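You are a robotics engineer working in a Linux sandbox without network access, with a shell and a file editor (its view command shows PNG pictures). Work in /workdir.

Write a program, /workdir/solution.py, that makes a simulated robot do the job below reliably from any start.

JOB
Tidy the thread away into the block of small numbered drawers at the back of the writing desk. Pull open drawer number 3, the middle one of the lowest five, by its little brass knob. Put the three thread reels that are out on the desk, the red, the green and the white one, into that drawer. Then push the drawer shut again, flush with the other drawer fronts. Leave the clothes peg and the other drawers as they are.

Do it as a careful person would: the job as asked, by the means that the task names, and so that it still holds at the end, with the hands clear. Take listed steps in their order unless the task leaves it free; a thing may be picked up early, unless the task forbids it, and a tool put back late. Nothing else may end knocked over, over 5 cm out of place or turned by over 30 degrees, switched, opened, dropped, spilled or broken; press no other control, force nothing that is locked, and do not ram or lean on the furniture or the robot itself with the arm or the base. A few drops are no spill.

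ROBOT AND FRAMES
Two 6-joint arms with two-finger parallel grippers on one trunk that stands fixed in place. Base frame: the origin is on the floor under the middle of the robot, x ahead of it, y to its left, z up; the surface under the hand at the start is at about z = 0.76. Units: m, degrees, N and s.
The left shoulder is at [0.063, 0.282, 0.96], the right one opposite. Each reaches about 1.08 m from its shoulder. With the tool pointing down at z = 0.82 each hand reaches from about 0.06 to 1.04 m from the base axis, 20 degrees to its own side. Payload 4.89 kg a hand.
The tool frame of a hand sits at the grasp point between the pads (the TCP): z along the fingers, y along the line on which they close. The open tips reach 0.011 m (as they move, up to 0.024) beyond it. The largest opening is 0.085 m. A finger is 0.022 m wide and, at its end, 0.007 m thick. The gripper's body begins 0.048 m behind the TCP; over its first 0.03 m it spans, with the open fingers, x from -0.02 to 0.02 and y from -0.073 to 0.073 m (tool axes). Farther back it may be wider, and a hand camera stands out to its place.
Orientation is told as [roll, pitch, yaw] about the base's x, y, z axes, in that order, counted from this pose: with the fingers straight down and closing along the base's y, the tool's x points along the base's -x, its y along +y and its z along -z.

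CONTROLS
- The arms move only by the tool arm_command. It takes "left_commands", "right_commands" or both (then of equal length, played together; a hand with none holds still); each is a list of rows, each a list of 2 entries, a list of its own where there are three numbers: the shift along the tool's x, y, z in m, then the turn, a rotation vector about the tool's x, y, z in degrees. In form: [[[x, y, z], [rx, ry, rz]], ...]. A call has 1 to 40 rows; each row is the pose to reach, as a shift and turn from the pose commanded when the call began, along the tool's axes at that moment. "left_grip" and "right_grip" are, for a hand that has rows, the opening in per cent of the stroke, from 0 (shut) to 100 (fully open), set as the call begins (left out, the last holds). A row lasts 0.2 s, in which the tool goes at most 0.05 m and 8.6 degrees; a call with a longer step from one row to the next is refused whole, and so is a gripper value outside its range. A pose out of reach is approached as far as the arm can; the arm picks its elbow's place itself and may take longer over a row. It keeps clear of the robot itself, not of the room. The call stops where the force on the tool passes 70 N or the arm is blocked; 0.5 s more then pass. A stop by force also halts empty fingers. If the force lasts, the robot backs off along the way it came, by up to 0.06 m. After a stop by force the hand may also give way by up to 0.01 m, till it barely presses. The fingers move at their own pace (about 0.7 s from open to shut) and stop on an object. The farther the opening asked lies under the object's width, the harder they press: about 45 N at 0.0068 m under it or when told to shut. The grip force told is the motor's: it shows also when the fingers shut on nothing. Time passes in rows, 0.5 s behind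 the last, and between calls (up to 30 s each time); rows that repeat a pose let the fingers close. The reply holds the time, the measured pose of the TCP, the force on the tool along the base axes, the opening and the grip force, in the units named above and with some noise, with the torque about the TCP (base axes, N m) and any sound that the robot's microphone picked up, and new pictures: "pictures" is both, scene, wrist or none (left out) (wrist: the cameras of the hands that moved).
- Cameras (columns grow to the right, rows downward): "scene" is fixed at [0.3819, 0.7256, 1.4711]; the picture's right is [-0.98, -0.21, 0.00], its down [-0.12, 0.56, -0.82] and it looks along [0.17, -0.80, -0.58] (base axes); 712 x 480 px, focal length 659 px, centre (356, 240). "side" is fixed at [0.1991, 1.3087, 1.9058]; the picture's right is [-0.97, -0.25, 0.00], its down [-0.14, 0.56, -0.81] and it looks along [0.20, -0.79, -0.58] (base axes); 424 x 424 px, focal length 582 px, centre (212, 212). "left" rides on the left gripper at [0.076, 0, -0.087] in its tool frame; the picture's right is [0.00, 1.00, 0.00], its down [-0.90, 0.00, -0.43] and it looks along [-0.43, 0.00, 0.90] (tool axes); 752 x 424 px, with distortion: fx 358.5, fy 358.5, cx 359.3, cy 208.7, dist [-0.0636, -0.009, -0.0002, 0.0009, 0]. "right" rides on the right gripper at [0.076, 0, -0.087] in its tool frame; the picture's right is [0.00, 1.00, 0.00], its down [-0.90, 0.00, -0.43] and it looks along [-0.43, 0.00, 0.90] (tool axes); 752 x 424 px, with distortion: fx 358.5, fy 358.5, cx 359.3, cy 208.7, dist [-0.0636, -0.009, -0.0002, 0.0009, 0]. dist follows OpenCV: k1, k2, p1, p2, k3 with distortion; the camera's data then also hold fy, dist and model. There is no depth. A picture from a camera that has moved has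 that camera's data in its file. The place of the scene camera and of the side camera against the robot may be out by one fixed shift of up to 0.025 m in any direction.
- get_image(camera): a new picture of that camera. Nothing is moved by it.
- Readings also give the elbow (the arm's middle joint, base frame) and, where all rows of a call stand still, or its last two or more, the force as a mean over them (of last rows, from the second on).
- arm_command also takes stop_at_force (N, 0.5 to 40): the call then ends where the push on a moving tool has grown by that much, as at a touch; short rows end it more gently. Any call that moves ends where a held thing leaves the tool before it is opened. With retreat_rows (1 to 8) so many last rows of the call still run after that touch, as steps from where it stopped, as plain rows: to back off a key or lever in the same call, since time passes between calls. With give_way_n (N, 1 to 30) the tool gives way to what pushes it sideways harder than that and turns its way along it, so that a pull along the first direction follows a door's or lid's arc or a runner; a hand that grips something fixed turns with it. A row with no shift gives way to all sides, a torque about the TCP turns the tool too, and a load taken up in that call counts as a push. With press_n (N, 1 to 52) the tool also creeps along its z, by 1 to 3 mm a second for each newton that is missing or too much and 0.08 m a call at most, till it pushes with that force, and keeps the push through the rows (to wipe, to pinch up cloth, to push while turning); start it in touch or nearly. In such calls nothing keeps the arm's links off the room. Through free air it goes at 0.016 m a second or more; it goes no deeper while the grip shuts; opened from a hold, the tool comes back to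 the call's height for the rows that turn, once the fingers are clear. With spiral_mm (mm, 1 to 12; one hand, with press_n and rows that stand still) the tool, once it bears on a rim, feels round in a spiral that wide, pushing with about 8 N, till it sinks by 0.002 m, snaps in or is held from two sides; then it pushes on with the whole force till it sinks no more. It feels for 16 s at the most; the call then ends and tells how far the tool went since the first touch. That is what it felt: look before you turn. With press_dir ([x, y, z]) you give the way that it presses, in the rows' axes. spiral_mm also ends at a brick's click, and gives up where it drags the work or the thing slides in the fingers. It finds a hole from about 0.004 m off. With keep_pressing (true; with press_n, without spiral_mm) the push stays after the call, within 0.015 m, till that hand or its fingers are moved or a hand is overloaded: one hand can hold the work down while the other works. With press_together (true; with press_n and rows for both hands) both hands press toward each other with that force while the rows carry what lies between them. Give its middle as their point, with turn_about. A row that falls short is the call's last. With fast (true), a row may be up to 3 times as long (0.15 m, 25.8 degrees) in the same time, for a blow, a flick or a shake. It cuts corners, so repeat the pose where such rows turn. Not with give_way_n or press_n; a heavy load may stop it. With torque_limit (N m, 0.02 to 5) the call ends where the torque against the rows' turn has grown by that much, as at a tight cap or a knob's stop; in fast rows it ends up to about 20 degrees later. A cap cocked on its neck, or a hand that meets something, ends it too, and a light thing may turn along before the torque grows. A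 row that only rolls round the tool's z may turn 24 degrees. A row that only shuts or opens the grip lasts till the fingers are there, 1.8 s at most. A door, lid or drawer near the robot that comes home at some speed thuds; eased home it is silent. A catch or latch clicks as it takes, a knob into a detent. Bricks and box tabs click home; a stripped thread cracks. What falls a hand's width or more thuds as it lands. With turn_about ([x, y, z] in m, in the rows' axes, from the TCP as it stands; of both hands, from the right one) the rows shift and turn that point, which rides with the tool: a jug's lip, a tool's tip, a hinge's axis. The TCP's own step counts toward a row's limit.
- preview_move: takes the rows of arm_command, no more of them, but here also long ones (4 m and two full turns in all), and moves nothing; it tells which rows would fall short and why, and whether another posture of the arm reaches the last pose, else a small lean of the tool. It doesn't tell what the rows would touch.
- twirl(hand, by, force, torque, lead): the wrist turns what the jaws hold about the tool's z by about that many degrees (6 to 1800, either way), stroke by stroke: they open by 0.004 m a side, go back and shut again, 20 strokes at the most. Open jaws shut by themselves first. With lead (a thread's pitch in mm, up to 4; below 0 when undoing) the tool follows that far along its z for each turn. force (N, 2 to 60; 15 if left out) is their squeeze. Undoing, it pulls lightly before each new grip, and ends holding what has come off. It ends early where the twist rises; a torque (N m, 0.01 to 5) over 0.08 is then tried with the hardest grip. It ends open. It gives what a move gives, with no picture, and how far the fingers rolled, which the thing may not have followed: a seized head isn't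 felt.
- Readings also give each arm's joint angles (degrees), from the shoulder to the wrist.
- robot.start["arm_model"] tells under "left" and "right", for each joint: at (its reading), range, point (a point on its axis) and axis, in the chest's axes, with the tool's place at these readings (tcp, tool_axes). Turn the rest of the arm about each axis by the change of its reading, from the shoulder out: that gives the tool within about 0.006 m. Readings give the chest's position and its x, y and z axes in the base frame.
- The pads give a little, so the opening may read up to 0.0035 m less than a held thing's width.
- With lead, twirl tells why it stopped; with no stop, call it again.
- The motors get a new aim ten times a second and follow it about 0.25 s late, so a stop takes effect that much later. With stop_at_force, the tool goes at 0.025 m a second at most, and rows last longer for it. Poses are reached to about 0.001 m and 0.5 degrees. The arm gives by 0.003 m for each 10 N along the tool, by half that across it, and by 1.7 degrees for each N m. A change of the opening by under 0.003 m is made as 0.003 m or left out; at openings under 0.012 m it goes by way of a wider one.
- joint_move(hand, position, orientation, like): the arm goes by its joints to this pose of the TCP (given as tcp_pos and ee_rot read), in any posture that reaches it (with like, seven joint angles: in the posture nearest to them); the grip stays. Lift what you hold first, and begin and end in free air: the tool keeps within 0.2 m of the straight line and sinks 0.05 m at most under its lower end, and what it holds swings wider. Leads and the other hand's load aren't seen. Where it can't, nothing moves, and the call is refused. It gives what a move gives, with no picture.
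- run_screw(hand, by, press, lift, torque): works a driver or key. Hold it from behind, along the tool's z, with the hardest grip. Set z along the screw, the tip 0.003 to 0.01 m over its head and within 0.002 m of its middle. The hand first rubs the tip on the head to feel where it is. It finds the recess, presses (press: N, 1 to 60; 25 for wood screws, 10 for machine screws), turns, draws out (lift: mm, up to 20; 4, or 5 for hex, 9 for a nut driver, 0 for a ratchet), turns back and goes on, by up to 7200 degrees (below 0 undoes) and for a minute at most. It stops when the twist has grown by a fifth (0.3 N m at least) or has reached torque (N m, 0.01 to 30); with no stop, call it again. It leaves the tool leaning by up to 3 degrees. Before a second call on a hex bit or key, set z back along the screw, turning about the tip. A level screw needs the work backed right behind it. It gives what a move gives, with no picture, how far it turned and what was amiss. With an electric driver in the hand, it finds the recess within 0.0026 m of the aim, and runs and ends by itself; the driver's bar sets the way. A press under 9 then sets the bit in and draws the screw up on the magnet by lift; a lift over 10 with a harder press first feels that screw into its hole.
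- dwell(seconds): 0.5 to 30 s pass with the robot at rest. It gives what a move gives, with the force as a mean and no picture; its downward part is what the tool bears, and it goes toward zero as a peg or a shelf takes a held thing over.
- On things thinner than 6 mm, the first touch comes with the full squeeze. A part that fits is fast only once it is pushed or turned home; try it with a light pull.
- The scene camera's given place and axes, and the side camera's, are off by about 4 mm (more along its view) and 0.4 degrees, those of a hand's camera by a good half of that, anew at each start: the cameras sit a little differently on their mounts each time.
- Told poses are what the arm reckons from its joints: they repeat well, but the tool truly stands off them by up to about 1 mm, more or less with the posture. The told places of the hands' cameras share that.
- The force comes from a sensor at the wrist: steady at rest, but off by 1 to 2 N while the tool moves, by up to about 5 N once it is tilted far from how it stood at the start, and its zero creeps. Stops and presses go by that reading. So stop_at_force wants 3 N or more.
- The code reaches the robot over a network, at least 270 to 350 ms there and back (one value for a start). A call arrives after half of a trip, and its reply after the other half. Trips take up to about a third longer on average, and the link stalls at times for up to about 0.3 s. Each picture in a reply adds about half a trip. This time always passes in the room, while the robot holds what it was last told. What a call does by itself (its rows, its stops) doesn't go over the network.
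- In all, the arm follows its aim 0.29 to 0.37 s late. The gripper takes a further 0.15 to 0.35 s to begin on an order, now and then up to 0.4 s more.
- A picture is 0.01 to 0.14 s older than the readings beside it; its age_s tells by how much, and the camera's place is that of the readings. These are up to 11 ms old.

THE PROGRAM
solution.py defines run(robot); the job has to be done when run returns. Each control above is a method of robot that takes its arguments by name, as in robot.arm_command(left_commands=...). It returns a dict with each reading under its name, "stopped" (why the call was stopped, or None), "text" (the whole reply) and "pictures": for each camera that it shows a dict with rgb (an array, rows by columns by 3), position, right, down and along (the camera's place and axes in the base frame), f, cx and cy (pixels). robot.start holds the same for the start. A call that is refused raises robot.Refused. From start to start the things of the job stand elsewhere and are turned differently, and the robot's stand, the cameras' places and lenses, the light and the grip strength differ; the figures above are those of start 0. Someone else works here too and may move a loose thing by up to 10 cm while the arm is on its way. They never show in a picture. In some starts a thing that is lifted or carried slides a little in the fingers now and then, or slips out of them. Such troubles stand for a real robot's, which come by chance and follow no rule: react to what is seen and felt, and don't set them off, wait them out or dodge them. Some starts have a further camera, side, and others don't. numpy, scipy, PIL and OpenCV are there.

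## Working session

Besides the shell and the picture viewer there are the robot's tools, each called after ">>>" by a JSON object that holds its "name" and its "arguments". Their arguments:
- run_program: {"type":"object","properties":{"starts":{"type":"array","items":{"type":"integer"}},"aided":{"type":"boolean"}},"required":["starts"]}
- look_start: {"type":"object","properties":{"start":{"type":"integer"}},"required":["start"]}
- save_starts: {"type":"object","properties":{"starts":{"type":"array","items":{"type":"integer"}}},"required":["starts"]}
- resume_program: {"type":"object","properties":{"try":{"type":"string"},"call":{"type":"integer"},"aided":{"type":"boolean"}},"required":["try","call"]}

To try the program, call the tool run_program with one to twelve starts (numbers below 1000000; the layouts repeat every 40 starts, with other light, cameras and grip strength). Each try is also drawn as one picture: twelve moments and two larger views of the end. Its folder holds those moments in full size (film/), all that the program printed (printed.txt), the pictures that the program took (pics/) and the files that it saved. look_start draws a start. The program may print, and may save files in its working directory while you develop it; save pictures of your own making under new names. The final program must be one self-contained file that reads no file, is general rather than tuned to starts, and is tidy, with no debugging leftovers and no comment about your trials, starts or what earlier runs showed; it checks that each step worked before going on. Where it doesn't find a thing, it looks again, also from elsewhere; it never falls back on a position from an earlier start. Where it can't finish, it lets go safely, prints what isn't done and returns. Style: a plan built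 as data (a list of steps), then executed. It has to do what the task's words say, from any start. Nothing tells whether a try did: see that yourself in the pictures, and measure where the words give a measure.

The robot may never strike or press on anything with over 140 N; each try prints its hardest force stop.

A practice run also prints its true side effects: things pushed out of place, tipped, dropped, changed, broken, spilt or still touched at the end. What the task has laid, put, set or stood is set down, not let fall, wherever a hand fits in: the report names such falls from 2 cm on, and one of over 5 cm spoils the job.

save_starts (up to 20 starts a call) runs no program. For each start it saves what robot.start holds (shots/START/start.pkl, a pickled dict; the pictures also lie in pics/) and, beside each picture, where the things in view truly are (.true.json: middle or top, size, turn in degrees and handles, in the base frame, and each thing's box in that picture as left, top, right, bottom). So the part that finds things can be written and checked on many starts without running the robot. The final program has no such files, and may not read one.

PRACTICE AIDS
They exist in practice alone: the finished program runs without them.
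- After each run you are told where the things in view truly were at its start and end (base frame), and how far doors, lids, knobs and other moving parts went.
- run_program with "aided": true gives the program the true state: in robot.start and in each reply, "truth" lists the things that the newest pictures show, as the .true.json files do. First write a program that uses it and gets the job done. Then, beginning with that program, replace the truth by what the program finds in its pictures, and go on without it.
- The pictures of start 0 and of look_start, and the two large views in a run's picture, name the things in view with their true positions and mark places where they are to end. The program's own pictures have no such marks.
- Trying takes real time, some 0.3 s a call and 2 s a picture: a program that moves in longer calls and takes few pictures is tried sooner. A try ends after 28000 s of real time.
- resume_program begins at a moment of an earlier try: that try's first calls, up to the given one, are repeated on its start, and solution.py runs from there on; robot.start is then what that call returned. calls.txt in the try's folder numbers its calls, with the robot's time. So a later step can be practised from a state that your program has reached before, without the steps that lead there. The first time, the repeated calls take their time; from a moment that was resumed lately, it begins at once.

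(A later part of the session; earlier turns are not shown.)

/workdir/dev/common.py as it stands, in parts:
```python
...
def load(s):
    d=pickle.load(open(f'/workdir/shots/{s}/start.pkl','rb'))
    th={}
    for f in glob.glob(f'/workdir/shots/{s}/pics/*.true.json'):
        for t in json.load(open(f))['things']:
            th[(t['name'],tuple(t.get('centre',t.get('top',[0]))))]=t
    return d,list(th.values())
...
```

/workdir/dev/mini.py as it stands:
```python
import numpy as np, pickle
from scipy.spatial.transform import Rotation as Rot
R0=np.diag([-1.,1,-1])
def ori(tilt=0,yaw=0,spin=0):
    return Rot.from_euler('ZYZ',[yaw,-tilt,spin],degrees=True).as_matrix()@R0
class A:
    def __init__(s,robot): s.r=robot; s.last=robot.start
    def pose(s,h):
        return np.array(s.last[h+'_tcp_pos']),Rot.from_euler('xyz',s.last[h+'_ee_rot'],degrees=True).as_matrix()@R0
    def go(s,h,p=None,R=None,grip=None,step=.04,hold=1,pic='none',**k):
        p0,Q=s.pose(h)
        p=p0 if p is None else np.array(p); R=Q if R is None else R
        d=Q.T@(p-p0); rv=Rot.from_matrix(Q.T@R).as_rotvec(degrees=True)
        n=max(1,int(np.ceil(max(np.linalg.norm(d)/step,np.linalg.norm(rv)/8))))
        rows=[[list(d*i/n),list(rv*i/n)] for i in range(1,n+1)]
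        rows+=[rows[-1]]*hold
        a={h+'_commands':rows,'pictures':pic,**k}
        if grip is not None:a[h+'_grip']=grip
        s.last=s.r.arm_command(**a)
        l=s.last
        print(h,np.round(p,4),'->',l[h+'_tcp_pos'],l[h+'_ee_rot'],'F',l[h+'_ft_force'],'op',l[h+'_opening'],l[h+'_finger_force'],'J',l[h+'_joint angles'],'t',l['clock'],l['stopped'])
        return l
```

```bash
cd /workdir; cat >> dev/common.py <<'E'
import cv2
def loadpic(path):
    p=json.load(open(path+'.json'))
    for k in ('position','right','down','along','dist'):
        if k in p: p[k]=np.array(p[k],float)
    p['rgb']=cv2.imread(path+'.png')[...,::-1].copy()
    return p
def proj(p,X):
    X=np.asarray(X,float)-p['position']
    z=X@p['along']; x=X@p['right']/z; y=X@p['down']/z
    k1,k2,p1,p2,k3=p.get('dist',np.zeros(5))
    r2=x*x+y*y; g=1+k1*r2+k2*r2**2+k3*r2**3
    u=x*g+2*p1*x*y+p2*(r2+2*x*x); v=y*g+p1*(r2+2*y*y)+2*p2*x*y
    bad=(z<=0)|(r2>2.6)
    return np.where(bad[...,None],-1e4,np.stack([u*p['f']+p['cx'],v*p.get('fy',p['f'])+p['cy']],-1))
def rect(p,o,a,b,ra,rb,res=0.00025,grid=0.01,gamma=1.):
    A,B=np.meshgrid(np.arange(ra[0],ra[1],res),np.arange(rb[0],rb[1],res))
    X=np.array(o)+A[...,None]*np.array(a)+B[...,None]*np.array(b)
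    uv=proj(p,X).astype(np.float32)
    im=cv2.remap(p['rgb'],uv[...,0],uv[...,1],cv2.INTER_CUBIC)[...,::-1]
    im=((im/255.)**gamma*255).astype(np.uint8).copy()
    if grid:
        ov=im.copy()
        for v in np.arange(np.ceil(ra[0]/grid),ra[1]/grid):
            c=int(round((v*grid-ra[0])/res)); cv2.line(ov,(c,0),(c,9999),(255,255,0),1); cv2.putText(im,'%d'%round(v*grid*1000),(c+1,10),0,.33,(0,255,0),1);cv2.putText(ov,'%d'%round(v*grid*1000),(c+1,10),0,.33,(0,255,0),1)
        for v in np.arange(np.ceil(rb[0]/grid),rb[1]/grid):
            c=int(round((v*grid-rb[0])/res)); cv2.line(ov,(0,c),(9999,c),(255,255,0),1); cv2.putText(im,'%d'%round(v*grid*1000),(0,c-1),0,.33,(0,255,0),1);cv2.putText(ov,'%d'%round(v*grid*1000),(0,c-1),0,.33,(0,255,0),1)
        im=cv2.addWeighted(im,.7,ov,.3,0)
    return im
E
python3 - <<'E'
import sys; sys.path.insert(0,'dev')
from common import *
d='runs/003_start4/pics/'
a=rect(loadpic(d+'005_right'),[0.5491,0.1699,0.95],[1,0,0],[0,0,-1],(-.12,.08),(-.24,.04),res=.00035,gamma=.55)
b=rect(loadpic(d+'007_right'),[0.5504,0.1703-.011,0.95],[1,0,0],[0,0,-1],(-.09,.09),(-.24,.04),res=.00035,gamma=.55)
c=rect(loadpic(d+'010_right'),[0.5504,0.1703-.011,0.95],[1,0,0],[0,0,-1],(-.09,.09),(-.24,.04),res=.00035,gamma=.55)
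cv2.imwrite('dev/a.png',np.hstack([a,b,c]))
a=rect(loadpic(d+'023_right'),[0,0.17-0.075,0],[1,0,0],[0,0,-1],(.66,.87),(-.90,-.75),res=.0003,gamma=.7)
b=rect(loadpic(d+'023_right'),[0,0.17,0],[1,0,0],[0,0,-1],(.60,.81),(-.92,-.77),res=.0003,gamma=.5)
c=rect(loadpic(d+'028_left'),[0,0.17,0.81],[0,1,0],[1,0,0],(-.105,.105),(.66,.81),res=.0003,gamma=.7)
e=rect(loadpic(d+'018_right'),[0,0.17,0],[1,0,0],[0,0,-1],(.68,.89),(-.94,-.79),res=.0003,gamma=.5)
f=lambda x:x[:495,:695]
cv2.imwrite('dev/b.png',np.vstack([np.hstack([f(a),f(b)]),np.hstack([f(c),f(e)])]))
E
```

```text
(no output)
```

View /workdir/dev/a.png

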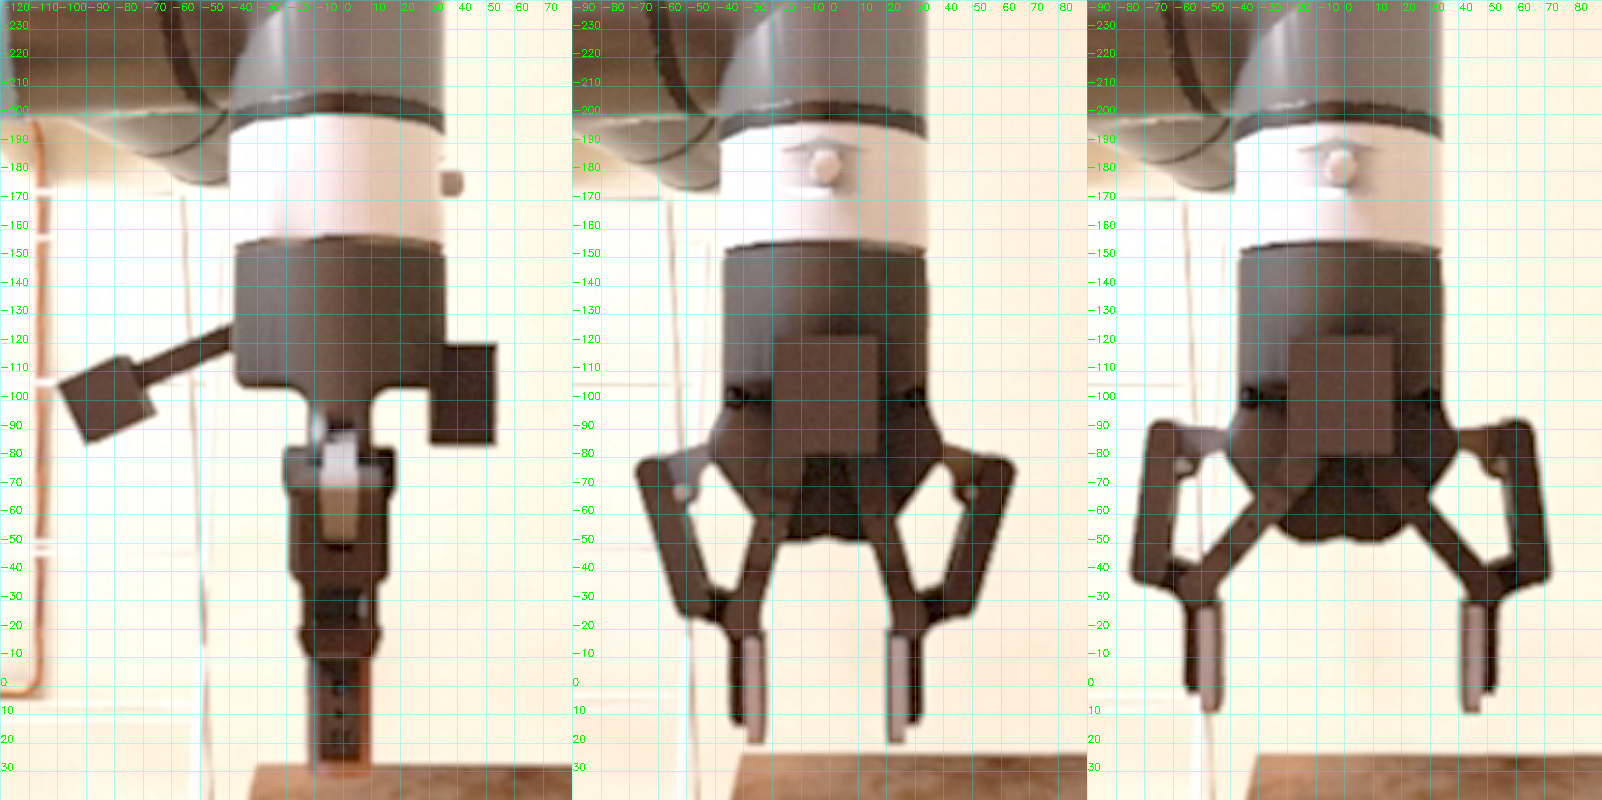

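View /workdir/dev/b.png

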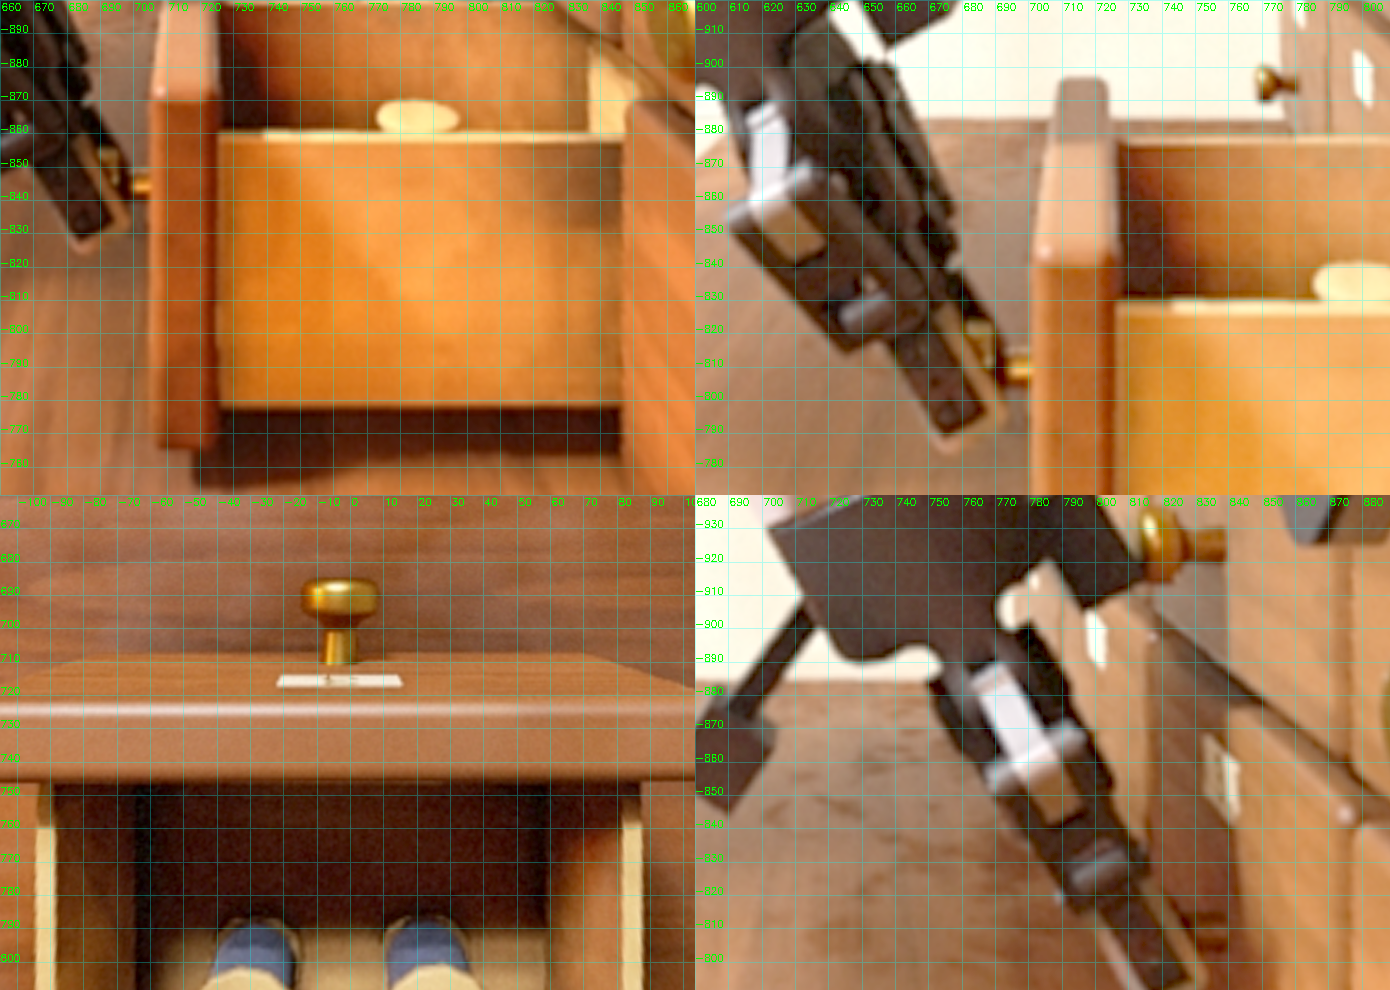

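```bash
cd /workdir; tail -4 runs/003_start4/calls.txt; cat dev/mini.py > solution.py; cat >> solution.py <<'E'
def run(robot):
    a=A(robot)
    a.go('right',[0.6,-0.2,1.05],ori(10,0))
    a.go('left',[0.764,0.17,0.90],ori(12),grip=38,hold=3)
    for v in [0.012,0.018,0.022,0.026,0.03,0.034,0.038,-0.018,-0.026,-0.034]:
        a.go('left',[0.764,0.17+v,0.885],ori(12))
        print('V',v)
        a.go('left',[0.764,0.17+v,0.815],ori(12),step=.002,stop_at_force=4)
        a.go('left',[0.764,0.17+v,0.885],ori(12))
    a.go('left',[0.77,0.17,0.92],ori(0),grip=100,hold=3) if False else None
    a.go('left',[0.77,0.17,0.93],ori(12),grip=100,hold=3,pic='wrist')
    a.go('left',[0.77,0.17,1.0],ori(12),grip=100,hold=3,pic='wrist')
E
```

```text
22 46.8 s arm_command
23 48.8 s arm_command
24 49.5 s get_image
25 49.9 s preview_move
```

>>> {"name": "resume_program", "arguments": {"try": "003_start4", "call": 24}}

```text
start 4: the program ran to its end; ended at 153 s after 34 calls; force stops 0; side effects: none; picture: runs/004_start4/film.png
truly, at the start (base frame, m): sewing drawer number three middle [0.898, 0.17, 0.815], slid to 0.0 (shut 0.0, open 0.133); thread reel middle [0.521, -0.075, 0.781], turned -32.0 degrees; thread reel middle [0.611, -0.16, 0.781], turned -30.0 degrees; thread reel middle [0.603, -0.296, 0.781], turned 11.0 degrees; sewing drawer number twelve middle [0.898, 0.349, 1.045], slid to 0.0 (shut 0.0, open 0.133); sewing drawer number thirteen middle [0.898, 0.17, 1.045], slid to 0.0 (shut 0.0, open 0.133); sewing drawer number seven middle [0.898, 0.349, 0.93], slid to 0.0 (shut 0.0, open 0.133); sewing drawer number eight middle [0.898, 0.17, 0.93], slid to 0.0 (shut 0.0, open 0.133); sewing drawer number fifteen middle [0.898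, -0.188, 1.045], slid to 0.0 (shut 0.0, open 0.133); sewing drawer number eleven middle [0.898, 0.528, 1.045], slid to 0.0 (shut 0.0, open 0.133); desk fan vanes middle [0.803, -0.45, 1.025], turned to 0.0 degrees (shut 0.0, open 180.0); clothes peg middle [0.569, -0.2, 0.765], turned -90.0 degrees; thread reel middle [0.942, 0.197, 0.919], turned -96.0 degrees; sewing drawer number six middle [0.898, 0.528, 0.93], slid to 0.0 (shut 0.0, open 0.133); sewing drawer number fourteen middle [0.898, -0.009, 1.045], slid to 0.0 (shut 0.0, open 0.133); sewing drawer number two middle [0.898, 0.349, 0.815], slid to 0.0 (shut 0.0, open 0.133)
truly, at the end (base frame, m): sewing drawer number three middle [0.765, 0.17, 0.815], slid to 0.1325 (shut 0.0, open 0.133); thread reel middle [0.521, -0.075, 0.781], turned -32.0 degrees; inside of the sewing drawer number three top [0.809, 0.17, 0.783], turned -90.0 degrees; thread reel middle [0.611, -0.16, 0.781], turned -30.0 degrees; thread reel middle [0.603, -0.296, 0.781], turned 11.0 degrees; sewing drawer number thirteen middle [0.898, 0.17, 1.045], slid to 0.0 (shut 0.0, open 0.133); sewing drawer number eight middle [0.898, 0.17, 0.93], slid to -0.0 (shut 0.0, open 0.133); thread reel middle [0.809, 0.143, 0.804], turned -87.0 degrees; thread reel middle [0.808, 0.198, 0.804], turned -98.0 degrees; sewing drawer number fourteen middle [0.898, -0.009, 1.045], slid to 0.0 (shut 0.0, open 0.133); sewing drawer number twelve middle [0.898, 0.349, 1.045], slid to 0.0 (shut 0.0, open 0.133); sewing drawer number nine middle [0.898, -0.009, 0.93], slid to 0.0 (shut 0.0, open 0.133); sewing drawer number seven middle [0.898, 0.349, 0.93], slid to 0.0 (shut 0.0, open 0.133); thread reel middle [0.942, 0.018, 1.034], turned -88.0 degrees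; sewing drawer number four middle [0.898, -0.009, 0.815], slid to 0.0 (shut 0.0, open 0.133); clothes peg middle [0.569, -0.2, 0.765], turned -90.0 degrees
truly, parts that move: sewing drawer number three slides from 0 (shut) to 133 (open) mm: 0 at the start, 0 to 132.6 on the way, 132.5 at the end; sewing drawer number twelve slides from 0 (shut) to 133 (open) mm: 0 at the start, 0 to 0 on the way, 0 at the end; sewing drawer number thirteen slides from 0 (shut) to 133 (open) mm: 0 at the start, 0 to 0 on the way, 0 at the end; sewing drawer number seven slides from 0 (shut) to 133 (open) mm: 0 at the start, 0 to 0 on the way, 0 at the end; sewing drawer number eight slides from 0 (shut) to 133 (open) mm: 0 at the start, 0 to 0 on the way, -0 at the end; sewing drawer number fifteen slides from 0 (shut) to 133 (open) mm: 0 at the start, 0 to 0 on the way, 0 at the end; sewing drawer number eleven slides from 0 (shut) to 133 (open) mm: 0 at the start, 0 to 0 on the way, 0 at the end; desk fan vanes turns from 0 (shut) to 180 (open) degrees: 0 at the start, 0 to 0 on the way, 0 at the end
mmanded pose now lies on the row's line, as far along as the tool got
left [0.764 0.208 0.885] -> [0.7635, 0.2073, 0.8848] [0.2, -12.1, 0.2] F [1.2, 0.4, 0.1] op 0.0329 0.0 J [6.9, 34.9, 0.0, 87.0, 133.9, 91.7, 6.9] t 120.4 None
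left [0.764 0.152 0.885] -> [0.764, 0.1524, 0.885] [0.0, -11.9, -0.1] F [0.5, 0.8, -0.2] op 0.0329 0.0 J [11.3, 37.2, 0.0, 82.9, 131.8, 92.3, 11.0] t 121.9 None
V -0.018
left [0.764 0.152 0.815] -> [0.7644, 0.1528, 0.8252] [-0.2, -11.8, -0.2] F [0.5, 1.5, -0.4] op 0.0324 0.1 J [11.2, 41.7, 0.0, 85.2, 138.6, 92.0, 10.8] t 129.4 stopped in row 34 (left hand): the force on the tool changed by as much as was asked; the commanded pose now lies on the row's line, as far along as the tool got
left [0.764 0.152 0.885] -> [0.7636, 0.1505, 0.8857] [0.1, -12.5, 0.4] F [1.2, 0.2, -0.3] op 0.0329 0.0 J [11.6, 37.1, 0.0, 83.3, 132.6, 92.7, 11.7] t 131.0 None
left [0.764 0.144 0.885] -> [0.764, 0.1442, 0.8851] [-0.2, -11.8, -0.1] F [0.6, 0.6, -0.5] op 0.0329 0.2 J [11.9, 37.6, 0.0, 82.3, 131.4, 92.2, 11.6] t 132.3 None
V -0.026
left [0.764 0.144 0.815] -> [0.7639, 0.145, 0.8383] [-0.2, -11.9, -0.1] F [1.0, 0.6, 0.6] op 0.0329 0.0 J [11.9, 40.9, 0.0, 84.3, 136.9, 92.2, 11.5] t 138.4 stopped in row 26 (left hand): the force on the tool changed by as much as was asked; the commanded pose now lies on the row's line, as far along as the tool got
left [0.764 0.144 0.885] -> [0.7642, 0.143, 0.8855] [0.4, -12.0, -0.2] F [0.9, 0.5, -0.7] op 0.0329 0.0 J [12.2, 37.7, 0.0, 82.1, 131.4, 92.8, 11.8] t 139.9 None
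left [0.764 0.136 0.885] -> [0.764, 0.1362, 0.8842] [-0.1, -11.8, 0.4] F [1.1, 0.4, 0.4] op 0.0329 0.0 J [12.6, 38.0, 0.0, 81.6, 131.2, 92.6, 12.8] t 141.2 None
V -0.034
left [0.764 0.136 0.815] -> [0.7642, 0.1366, 0.8416] [-0.3, -12.3, 0.0] F [1.0, 0.2, 1.1] op 0.0329 0.0 J [12.5, 41.0, 0.0, 83.8, 136.8, 92.3, 12.2] t 146.9 stopped in row 24 (left hand): the force on the tool changed by as much as was asked; the commanded pose now lies on the row's line, as far along as the tool got
left [0.764 0.136 0.885] -> [0.764, 0.1348, 0.8849] [0.4, -12.0, -0.2] F [0.9, 0.5, -0.5] op 0.0329 0.0 J [12.8, 38.0, 0.0, 81.5, 131.1, 93.0, 12.4] t 148.4 None
left [0.77 0.17 0.93] -> [0.7698, 0.1707, 0.9301] [-0.2, -12.0, 0.2] F [0.6, 0.5, -0.3] op 0.0852 0.0 J [9.7, 34.2, 0.0, 80.7, 126.8, 91.9, 9.7] t 150.3 None
left [0.77 0.17 1.  ] -> [0.7702, 0.1696, 0.9999] [0.0, -11.7, 0.1] F [0.8, 0.5, 0.1] op 0.0852 0.1 J [9.8, 31.0, 0.0, 74.9, 117.5, 92.0, 9.8] t 152.4 None
```

```bash
cd /workdir; grep -A1 '^V' runs/004_start4/printed.txt | cut -c1-100 | grep -v '^--' | paste - -; ls runs/004_start4/pics | tail -5
```

```text
V 0.012	left [0.764 0.182 0.815] -> [0.764, 0.1816, 0.8148] [0.1, -11.8, 0.0] F [0.6, 0.6, 0.9] op 0.0329 0.
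V 0.018	left [0.764 0.188 0.815] -> [0.7633, 0.1872, 0.8236] [0.1, -12.0, 0.0] F [0.8, 0.0, 0.4] op 0.0329 0
V 0.022	left [0.764 0.192 0.815] -> [0.7644, 0.1915, 0.8339] [0.1, -12.0, 0.0] F [0.7, 0.2, 0.7] op 0.0329 0
V 0.026	left [0.764 0.196 0.815] -> [0.7641, 0.1959, 0.8386] [0.1, -12.0, 0.0] F [0.7, 0.1, 1.1] op 0.0329 0
V 0.03	left [0.764 0.2   0.815] -> [0.764, 0.1998, 0.8397] [0.1, -12.0, 0.0] F [0.5, 0.2, 0.9] op 0.0329 0.
V 0.034	left [0.764 0.204 0.815] -> [0.7635, 0.2031, 0.8414] [0.1, -12.0, 0.0] F [0.6, -0.1, 0.6] op 0.0329 
V 0.038	left [0.764 0.208 0.815] -> [0.7643, 0.2083, 0.8441] [-0.2, -11.9, -0.3] F [0.7, 0.4, 1.0] op 0.0329
V -0.018	left [0.764 0.152 0.815] -> [0.7644, 0.1528, 0.8252] [-0.2, -11.8, -0.2] F [0.5, 1.5, -0.4] op 0.032
V -0.026	left [0.764 0.144 0.815] -> [0.7639, 0.145, 0.8383] [-0.2, -11.9, -0.1] F [1.0, 0.6, 0.6] op 0.0329 
V -0.034	left [0.764 0.136 0.815] -> [0.7642, 0.1366, 0.8416] [-0.3, -12.3, 0.0] F [1.0, 0.2, 1.1] op 0.0329 
032_right.png
076_left.json
076_left.png
077_left.json
077_left.png
```

```bash
cd /workdir
python3 - <<'E'
import sys; sys.path.insert(0,'dev')
from common import *
d='runs/003_start4/pics/'
a=rect(loadpic(d+'011_left'),[0.843,0.17,0],[0,-1,0],[0,0,-1],(-.1,.1),(-.89,-.75),res=.0003,gamma=.8)
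p=loadpic('runs/004_start4/pics/076_left')
b=cv2.resize(p['rgb'][...,::-1],None,fx=1.1,fy=1.1)
top=np.hstack([a[:466],b[:466]])
s,_=load(6)
c=rect(s['pictures']['right'],[0.893,0.17,0.76],[0,-1,0],[-1,0,0],(0,.9),(-.15,.45),res=.0012,grid=.05)
e=rect(s['pictures']['left'],[0.893,0.17,0.76],[0,-1,0],[-1,0,0],(-.7,.2),(-.15,.45),res=.0012,grid=.05)
bot=np.hstack([e,c])
w=min(top.shape[1],bot.shape[1])
cv2.imwrite('dev/a.png',np.vstack([top[:,:w],bot[:,:w]]))
E
```

```text
(no output)
```

View /workdir/dev/a.png

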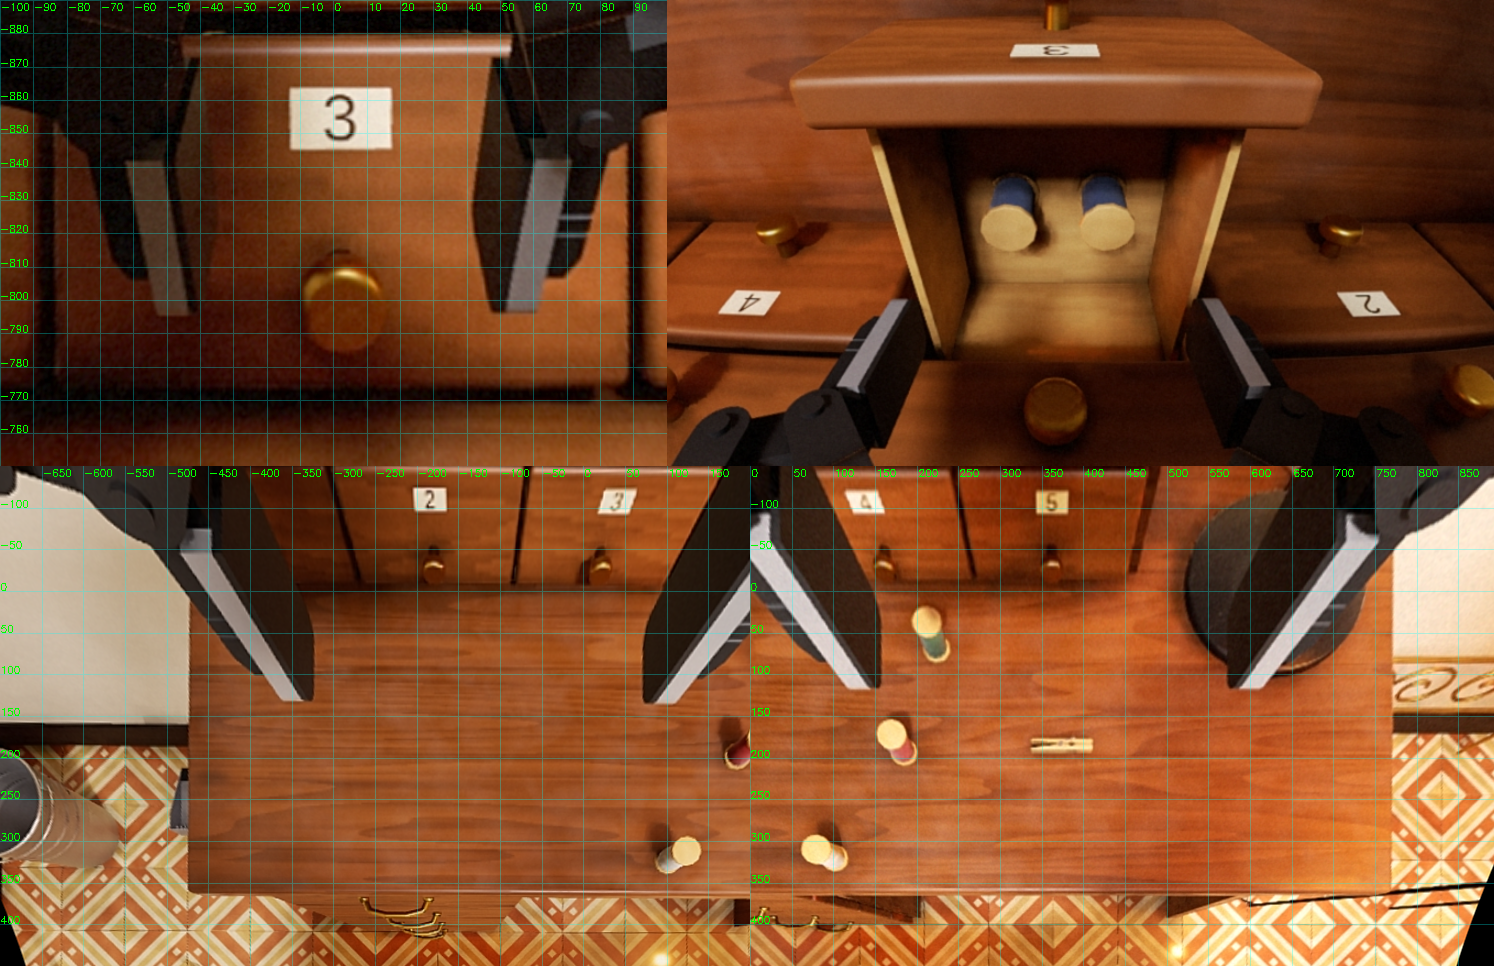

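```bash
cd /workdir; cat > dev/p1.py <<'E'
"""Put the three thread reels away in drawer 3 of the block on the writing desk.

Places are given in the desk frame unless named otherwise: its origin lies on the floor under
the middle of drawer 3's shut front, x points into the block, y to the left and z up.
"""
from dataclasses import dataclass
from itertools import product

import cv2
import numpy as np
from scipy.optimize import least_squares
from scipy.spatial.transform import Rotation

# The furniture, in metres.
DESK_Z = 0.76
DESK_X = (-0.355, 0.0)
DESK_Y = (-0.765, 0.465)
COLUMN_PITCH, ROW_PITCH = 0.179, 0.115
LABEL_Z, LABEL_HALF = 0.853, np.array([0.015, 0.009])
LABELS = np.array([[0.0, column * COLUMN_PITCH, LABEL_Z + row * ROW_PITCH]
                   for row in range(3) for column in (2, 1, 0, -1, -2)])
OUR_LABEL = 2

EX, EY, EZ = np.eye(3)


def turn(axis, degrees):
    return Rotation.from_rotvec(np.asarray(axis, float) * degrees, degrees=True).as_matrix()


# ---------------------------------------------------------------- cameras

class View:
    """A picture with its camera, placed in the desk frame and set right by the mount's error."""

    def __init__(self, picture, desk=(0.0, 0.0, 0.0), mount=(0.0,) * 6):
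        axes = np.column_stack([picture[k] for k in ("right", "down", "along")])
        to_desk = turn(EZ, -desk[2])
        self.position = to_desk @ (picture["position"] + axes @ mount[:3] - [desk[0], desk[1], 0])
        self.axes = to_desk @ axes @ turn(mount[3:], 1.0)
        self.focal = np.array([picture["f"], picture.get("fy", picture["f"])])
        self.centre = np.array([picture["cx"], picture["cy"]])
        self.dist = np.array(picture.get("dist", np.zeros(5)), float)
        self.rgb = picture["rgb"]

    def project(self, points):
        """Pixels of points; those out of the lens's field land far outside the picture."""
        local = (np.asarray(points) - self.position) @ self.axes
        depth = np.maximum(local[..., 2], 1e-3)
        x, y = local[..., 0] / depth, local[..., 1] / depth
        k1, k2, p1, p2, k3 = self.dist
        r2 = np.minimum(x * x + y * y, 2.5)
        gain = 1 + r2 * (k1 + r2 * (k2 + r2 * k3))
        skew = 2 * np.clip(p1 * y + p2 * x, -0.05, 0.05)
        plane = np.stack([x * (gain + skew) + p2 * r2, y * (gain + skew) + p1 * r2], -1)
        return plane * self.focal + self.centre

    def rays(self, pixels):
        plane = ((np.asarray(pixels, float) - self.centre) / self.focal).reshape(-1, 1, 2)
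        plane = cv2.undistortPointsIter(plane, np.eye(3), self.dist, None, None,
                                        (cv2.TERM_CRITERIA_COUNT, 20, 0))[:, 0]
        return np.column_stack([plane, np.ones(len(plane))]) @ self.axes.T

    def on_level(self, pixels, z):
        rays = self.rays(pixels)
        return self.position + rays * ((z - self.position[2]) / np.minimum(rays[:, 2:], -1e-3))

    def holds(self, pixels, border=2):
        height, width = self.rgb.shape[:2]
        return np.all((pixels >= border) & (pixels <= [width - 1 - border, height - 1 - border]), -1)


def sample(image, pixels):
    """Image values at an array of pixel positions that has two or more leading dimensions."""
    flat = pixels.reshape(pixels.shape[0], -1, 2).astype(np.float32)
    values = cv2.remap(image, flat, None, cv2.INTER_LINEAR, borderMode=cv2.BORDER_REPLICATE)
    return values.reshape(pixels.shape[:-1] + image.shape[2:])


# ---------------------------------------------------------------- finding the block

def whiteness(rgb):
    return rgb[..., 1:].astype(np.float32).mean(-1)


def label_blobs(rgb):
    """Middles of the small white patches in a picture."""
    white = cv2.GaussianBlur(rgb.min(-1).astype(np.float32), (0, 0), 1.0)
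    ground = cv2.morphologyEx(white, cv2.MORPH_OPEN, np.ones((61, 61), np.uint8))
    mask = ((white - ground > 60) & (white > 0.5 * rgb.max(-1))).astype(np.uint8)
    mask = cv2.morphologyEx(mask, cv2.MORPH_CLOSE, np.ones((3, 5), np.uint8))
    middles = []
    for contour in cv2.findContours(mask, cv2.RETR_EXTERNAL, cv2.CHAIN_APPROX_SIMPLE)[0]:
        m = cv2.moments(cv2.convexHull(contour))
        if 40 < m["m00"] < 6000 and cv2.contourArea(contour) > 0.6 * m["m00"]:
            middles.append([m["m10"] / m["m00"], m["m01"] / m["m00"]])
    return np.array(middles).reshape(-1, 2)


def measure_label(view, white, place, reach):
    """Pixel of the middle of a wholly visible label within reach of a place, or None."""
    step, band = 0.0005, 5
    half = np.round(LABEL_HALF / step).astype(int)
    ys, zs = (np.arange(-n, n + 1) * step for n in half + band + int(reach / step))
    if not view.holds(view.project(place), 12):
        return None
    pixels = view.project(place + zs[:, None, None] * EZ + ys[None, :, None] * EY)
    patch = sample(white, pixels)
    ramps = [np.arange(-n - band, n + band + 1) for n in half]
    contrasts = []
    for axis, side in product((0, 1), (-1, 1)):
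        inward = half[axis] - side * ramps[axis]
        across = np.sign(inward) * (abs(inward) <= band) / band
        along = (abs(ramps[1 - axis]) <= half[1 - axis]) / (2 * half[1 - axis] + 1)
        kernel = np.outer(across, along) if axis else np.outer(along, across)
        contrasts.append(cv2.matchTemplate(patch, kernel.astype(np.float32), cv2.TM_CCORR))
    total = np.mean(contrasts, 0)
    row, column = np.unravel_index(total.argmax(), total.shape)
    weakest = min(contrast[row, column] for contrast in contrasts)
    within = 0 < row < total.shape[0] - 1 and 0 < column < total.shape[1] - 1
    if not within or weakest < max(25.0, 0.5 * total.max()):
        return None
    weight = np.maximum(total - 0.85 * total.max(), 0)
    inner = pixels[half[1] + band:-half[1] - band, half[0] + band:-half[0] - band]
    return np.tensordot(weight, inner, 2) / weight.sum()


def measure_labels(view, reach, skip=()):
    white = whiteness(view.rgb)
    found = {i: measure_label(view, white, place, reach)
             for i, place in enumerate(LABELS) if i not in skip}
    return {i: pixel for i, pixel in found.items() if pixel is not None}


def guess_desk(pictures):
    """The desk's x, y and yaw in the base frame that put the most labels on white patches."""
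    rows = [np.vstack([View(p).on_level(blobs, z)[:, :2] for p in pictures
                       if len(blobs := label_blobs(p["rgb"]))] + [np.full((1, 2), 9.0)])
            for z in LABELS[::5, 2]]
    seeds = np.vstack(rows)
    best, best_score = None, 4.0
    for yaw in np.arange(-30, 30.1, 1.5):
        line = LABELS[:5, 1:2] * turn(EZ, yaw)[:2, 1]
        origins = (seeds[:, None] - line).reshape(-1, 2)
        score = 0
        for seen in rows:
            gap = np.linalg.norm((origins[:, None] + line)[:, :, None] - seen, axis=-1).min(-1)
            score = score + np.maximum(1 - (gap / 0.02) ** 2, 0).sum(-1)
        if score.max() > best_score:
            best, best_score = np.append(origins[score.argmax()], yaw), score.max()
    return best


def fit_desk(sightings, desk):
    """Fit the desk's place and both cameras' mount errors to (hand, picture, labels) sightings."""
    spread = np.tile([0.002] * 3 + [0.25] * 3, 2)

    def split(values):
        return values[:3], {"left": values[3:9] * spread[:6], "right": values[9:] * spread[:6]}

    def misfit(values):
        place, mounts = split(values)
        parts = [values[3:]]
        for hand, picture, labels in sightings:
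            expected = View(picture, place, mounts[hand]).project(LABELS[list(labels)])
            parts.append((expected - list(labels.values())).ravel() / 0.6)
        return np.concatenate(parts)

    fit = least_squares(misfit, np.append(desk, np.zeros(12)), loss="soft_l1", f_scale=2.0,
                        x_scale=[0.002, 0.002, 0.3] + [1.0] * 12)
    return split(fit.x)
E
cat > dev/t1.py <<'E'
import sys,time; sys.path.insert(0,'/workdir/dev')
from common import *
from p1 import *
np.set_printoptions(precision=2,suppress=True,linewidth=170)
E=[];ALL=[]
for s in range(40):
    d,th=load(s)
    K=[t for t in th if t['name'].endswith('three')][0]['handles'][0]
    t0=time.time()
    pics={h:d['pictures'][h] for h in ('left','right')}
    g=guess_desk(pics.values())
    S=[(h,p,measure_labels(View(p,g),0.02)) for h,p in pics.items()]
    S=[x for x in S if x[2]]
    desk,m=fit_desk(S,g)
    res=np.vstack([View(p,desk,m[h]).project(LABELS[list(l)])-list(l.values()) for h,p,l in S])
    e=np.r_[(desk[:2]-K[:2])*1000,desk[2],m['left'][:3]*1000,m['left'][3:],m['right'][:3]*1000,m['right'][3:]]
    E.append(e);ALL.append((K,S))
    if s<12 or abs(res).max()>1.2: print(s,e[:9],[len(x[2]) for x in S],'res %.2f %.2f'%(res.std(),abs(res).max()),'%.1fs'%(time.time()-t0))
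print(np.mean(E,0));print(np.std(E,0));print(np.min(E,0));print(np.max(E,0))
E
python3 dev/t1.py
```

```text
0 [21.63  0.49 -0.2   0.34  0.07  0.44 -0.01  0.07  0.15] [7, 6] res 0.08 0.16 0.9s
1 [16.91 -0.4   0.16 -0.15  1.42  0.97 -0.22  0.06  0.06] [7, 5] res 0.11 0.23 1.0s
2 [18.06 -0.63 -0.2  -0.98 -0.45 -0.82  0.08 -0.15 -0.09] [6, 4] res 0.19 0.39 0.9s
3 [18.3  -3.65 -0.09 -0.29 -0.13  1.93 -0.12 -0.04  0.02] [7, 6] res 0.14 0.28 1.3s
4 [  22.93 -180.65    0.09    0.5    -0.84   -0.84    0.06    0.16    0.12] [5, 4] res 0.19 0.37 0.6s
5 [  19.3  -178.73   -0.03    0.08   -0.07    0.48    0.02   -0.02    0.03] [5, 7] res 0.15 0.39 1.0sTraceback (most recent call last):
  File "/workdir/dev/t1.py", line 15, in <module>
    res=np.vstack([View(p,desk,m[h]).project(LABELS[list(l)])-list(l.values()) for h,p,l in S])
    return _nx.concatenate(arrs, 0, dtype=dtype, casting=casting)
           ~~~~~~~~~~~~~~~^^^^^^^^^^^^^^^^^^^^^^^^^^^^^^^^^^^^^^^
ValueError: need at least one array to concatenate
```

```bash
cd /workdir; python3 - <<'E'
s=open('dev/p1.py').read()
a=s.index('def label_blobs'); b=s.index('def measure_label(')
s=s[:a]+'''def white_patches(view, z):
    """Places of the white patches on dark wood that, at this height, are as wide as a label."""
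    white = cv2.GaussianBlur(view.rgb.min(-1).astype(np.float32), (0, 0), 0.8)
    ground = cv2.medianBlur(view.rgb.min(-1), 81)
    mask = ((white - ground > 45) & (ground < 90)).astype(np.uint8)
    mask = cv2.morphologyEx(mask, cv2.MORPH_CLOSE, np.ones((3, 5), np.uint8))
    crowding = cv2.blur(mask.astype(np.float32), (121, 121))
    places = []
    for contour in cv2.findContours(mask, cv2.RETR_EXTERNAL, cv2.CHAIN_APPROX_SIMPLE)[0]:
        hull = cv2.convexHull(contour)
        m = cv2.moments(hull)
        if m["m00"] < 40 or cv2.contourArea(contour) < 0.6 * m["m00"]:
            continue
        middle = np.array([m["m10"], m["m01"]]) / m["m00"]
        half_width = [m["m00"] / np.ptp(hull[:, 0, 1]) / 2, 0]
        ends = view.on_level([middle - half_width, middle + half_width], z)
        if (0.7 < np.linalg.norm(ends[0] - ends[1]) / (2 * LABEL_HALF[0]) < 1.3
                and crowding[int(middle[1]), int(middle[0])] < 0.25):
            places.append(ends.mean(0)[:2])
    return places


'''+s[b:]
a=s.index('def guess_desk'); b=s.index('def fit_desk')
s=s[:a]+'''def guess_desk(pictures):
    """The desk's x, y and yaw in the base frame that put the most labels on white patches."""
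    nowhere = [np.array([9.0, 9.0])]
    rows = [np.array(sum((white_patches(View(p), z) for p in pictures), nowhere))
            for z in LABELS[::5, 2]]
    best, best_score = None, 3.5
    for yaw in np.arange(-30, 30.1, 1.0):
        line = LABELS[:5, 1:2] * turn(EZ, yaw)[:2, 1]
        origins = (np.vstack(rows)[:, None] - line).reshape(-1, 2)
        score = 0
        for seen in rows:
            gap = np.linalg.norm((origins[:, None] + line)[:, :, None] - seen, axis=-1).min(1)
            score = score + np.maximum(1 - (gap / 0.02) ** 2, 0).sum(-1)
        if score.max() > best_score:
            best, best_score = np.append(origins[score.argmax()], yaw), score.max()
    if best is None:
        return None
    shifted = [best + n * COLUMN_PITCH * turn(EZ, best[2])[:, 1] for n in (0, -1, 1)]
    return max(shifted, key=lambda d: sum(len(measure_labels(View(p, d), 0.02)) for p in pictures))


'''+s[b:]
open('dev/p1.py','w').write(s)
E
cat >> dev/t1.py <<'E'
import pickle
good=[(K,[(h,{k:(v if k!='rgb' else None) for k,v in p.items()},l) for h,p,l in S]) for (K,S),e in zip(ALL,E) if abs(e[1])<20]
print('good',len(good),[s for s in range(40) if abs(E[s][1])>20])
pickle.dump(good,open('/workdir/dev/labels.pkl','wb'))
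E
python3 dev/t1.py | tail -22
cat > dev/t2.py <<'E'
import sys,pickle; sys.path.insert(0,'/workdir/dev')
from p1 import *
np.set_printoptions(precision=3,suppress=True,linewidth=170)
G=pickle.load(open('/workdir/dev/labels.pkl','rb'))
P=[(K,p,l) for K,S in G for h,p,l in S]
sp=np.array([.002]*3+[.25]*3)
def f(v):
    L=np.array([[v[0],c*v[2]+v[4],v[1]+r*v[3]] for r in range(3) for c in (2,1,0,-1,-2)])/1000
    out=[v[5:]]
    for i,(K,p,l) in enumerate(P):
        out.append((View(p,[K[0],K[1],0],v[5+6*i:11+6*i]*sp).project(L[list(l)])-list(l.values())).ravel()/.2)
    return np.concatenate(out)
r=least_squares(f,np.r_[20,853,179,115,0,np.zeros(6*len(P))],max_nfev=8)
print(r.x[:5],np.sqrt(np.diag(np.linalg.inv(r.jac.T@r.jac)))[:5]); M=r.x[5:].reshape(-1,6)*sp*[1000,1000,1000,1,1,1]; print(M.mean(0),M.std(0), r.fun[len(r.x)-5:].std()*.2)
E
python3 dev/t2.py
```

```text
0 [21.63  0.49 -0.2   0.31  0.07  0.43 -0.01  0.07  0.15] [7, 6] res 0.08 0.16 0.5s
1 [16.89 -0.49  0.17 -0.06  1.44  0.95 -0.22  0.04  0.05] [6, 5] res 0.12 0.24 0.5s
2 [18.06 -0.62 -0.21 -0.96 -0.43 -0.83  0.08 -0.15 -0.09] [6, 4] res 0.19 0.39 0.5s
3 [18.28 -3.66 -0.09 -0.27 -0.13  1.93 -0.12 -0.04  0.02] [7, 6] res 0.14 0.28 0.5s
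4 [  22.96 -180.65    0.08    0.51   -0.85   -0.83    0.06    0.16    0.12] [5, 4] res 0.19 0.37 0.5s
5 [  19.3  -178.73   -0.03    0.09   -0.07    0.5     0.02   -0.02    0.03] [5, 7] res 0.15 0.39 0.4s
6 [  20.8  -182.49   -0.03   -0.07    0.05   -0.18   -0.02   -0.07   -0.11] [2, 4] res 0.17 0.32 0.4s
7 [  16.79 -178.67    0.1     1.17   -0.3    -0.69   -0.05    0.1    -0.05] [5, 4] res 0.18 0.37 0.4s
8 [  18.78 -178.87   -0.04    0.41   -0.03    1.09    0.      0.11   -0.05] [4, 3] res 0.11 0.22 0.4s
9 [18.24 -1.94 -0.   -0.06  0.36  0.55 -0.05  0.07 -0.03] [3, 3] res 0.16 0.34 0.3s
10 [20.85  1.64  0.   -0.39  0.52 -0.62 -0.15  0.06 -0.08] [8, 6] res 0.16 0.50 0.5s
11 [  19.25 -179.55    0.28   -0.5     0.29   -1.2    -0.13   -0.09   -0.14] [5, 3] res 0.17 0.35 0.4s
39 [19.19 -0.8  -0.01  1.12 -0.31  0.64  0.08  0.16 -0.12] [3, 5] res 0.38 1.37 0.4s
[ 19.58 -58.72   0.     0.01  -0.26   0.36   0.02   0.03  -0.01  -0.01  -0.37   1.24   0.05  -0.04   0.01]
[ 1.57 84.14  0.13  0.77  0.84  1.84  0.12  0.13  0.09  0.77  0.74  1.78  0.14  0.13  0.09]
[  15.35 -182.49   -0.23   -1.81   -2.52   -4.69   -0.22   -0.2    -0.2    -1.66   -1.82   -2.1    -0.21   -0.31   -0.23]
[22.96  2.25  0.31  1.65  1.54  5.12  0.31  0.3   0.2   1.83  0.99  5.4   0.42  0.21  0.18]
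good 27 [4, 5, 6, 7, 8, 11, 13, 18, 20, 21, 22, 29, 30]
[ 19.981 854.056 179.034 115.125  -0.173] [0.483 0.562 0.206 0.145 0.317]
[-0.     0.    -0.001 -0.021  0.029 -0.022] [1.512 1.252 2.479 0.149 0.155 0.155] 0.12763696093214097
```

```bash
cd /workdir; sed -i 's/LABEL_Z, LABEL_HALF = 0.853/LABEL_Z, LABEL_HALF = 0.854/' dev/p1.py
python3 - <<'E'
import sys; sys.path.insert(0,'dev')
from common import *
from p1 import *
tiles=[]
for s in [0,1,4,5,8,12,16,17,23,26,34,35]:
    d,th=load(s)
    for t in th:
        if t['name']=='thread reel' and t['centre'][2]<.79:
            for h in ('right','left'):
                v=View(d['pictures'][h])
                if v.holds(v.project(t['centre']),25):
                    r=np.arange(-.055,.055,.001)[:110]
                    px=v.project(np.array(t['centre'])+r[:,None,None]*EX+r[None,:,None]*EY)
                    im=sample(v.rgb,px)
                    f=im.astype(np.float32)+8
                    a=np.log(f[...,1]/f[...,0]); b=np.log(f[...,2]/f[...,1]); l=np.log(f[...,1])
                    F=np.dstack([l-np.median(l),a-np.median(a),b-np.median(b)])
                    tiles.append(np.vstack([im,np.clip(128+F*[0,200,200],0,255).astype(np.uint8)]))
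                    break
tiles=tiles[:32]+[tiles[0]*0]*(32-len(tiles))
cv2.imwrite('dev/a.png',np.vstack([np.hstack(tiles[i:i+16]) for i in (0,16)])[...,::-1])
E
```

```text
(no output)
```

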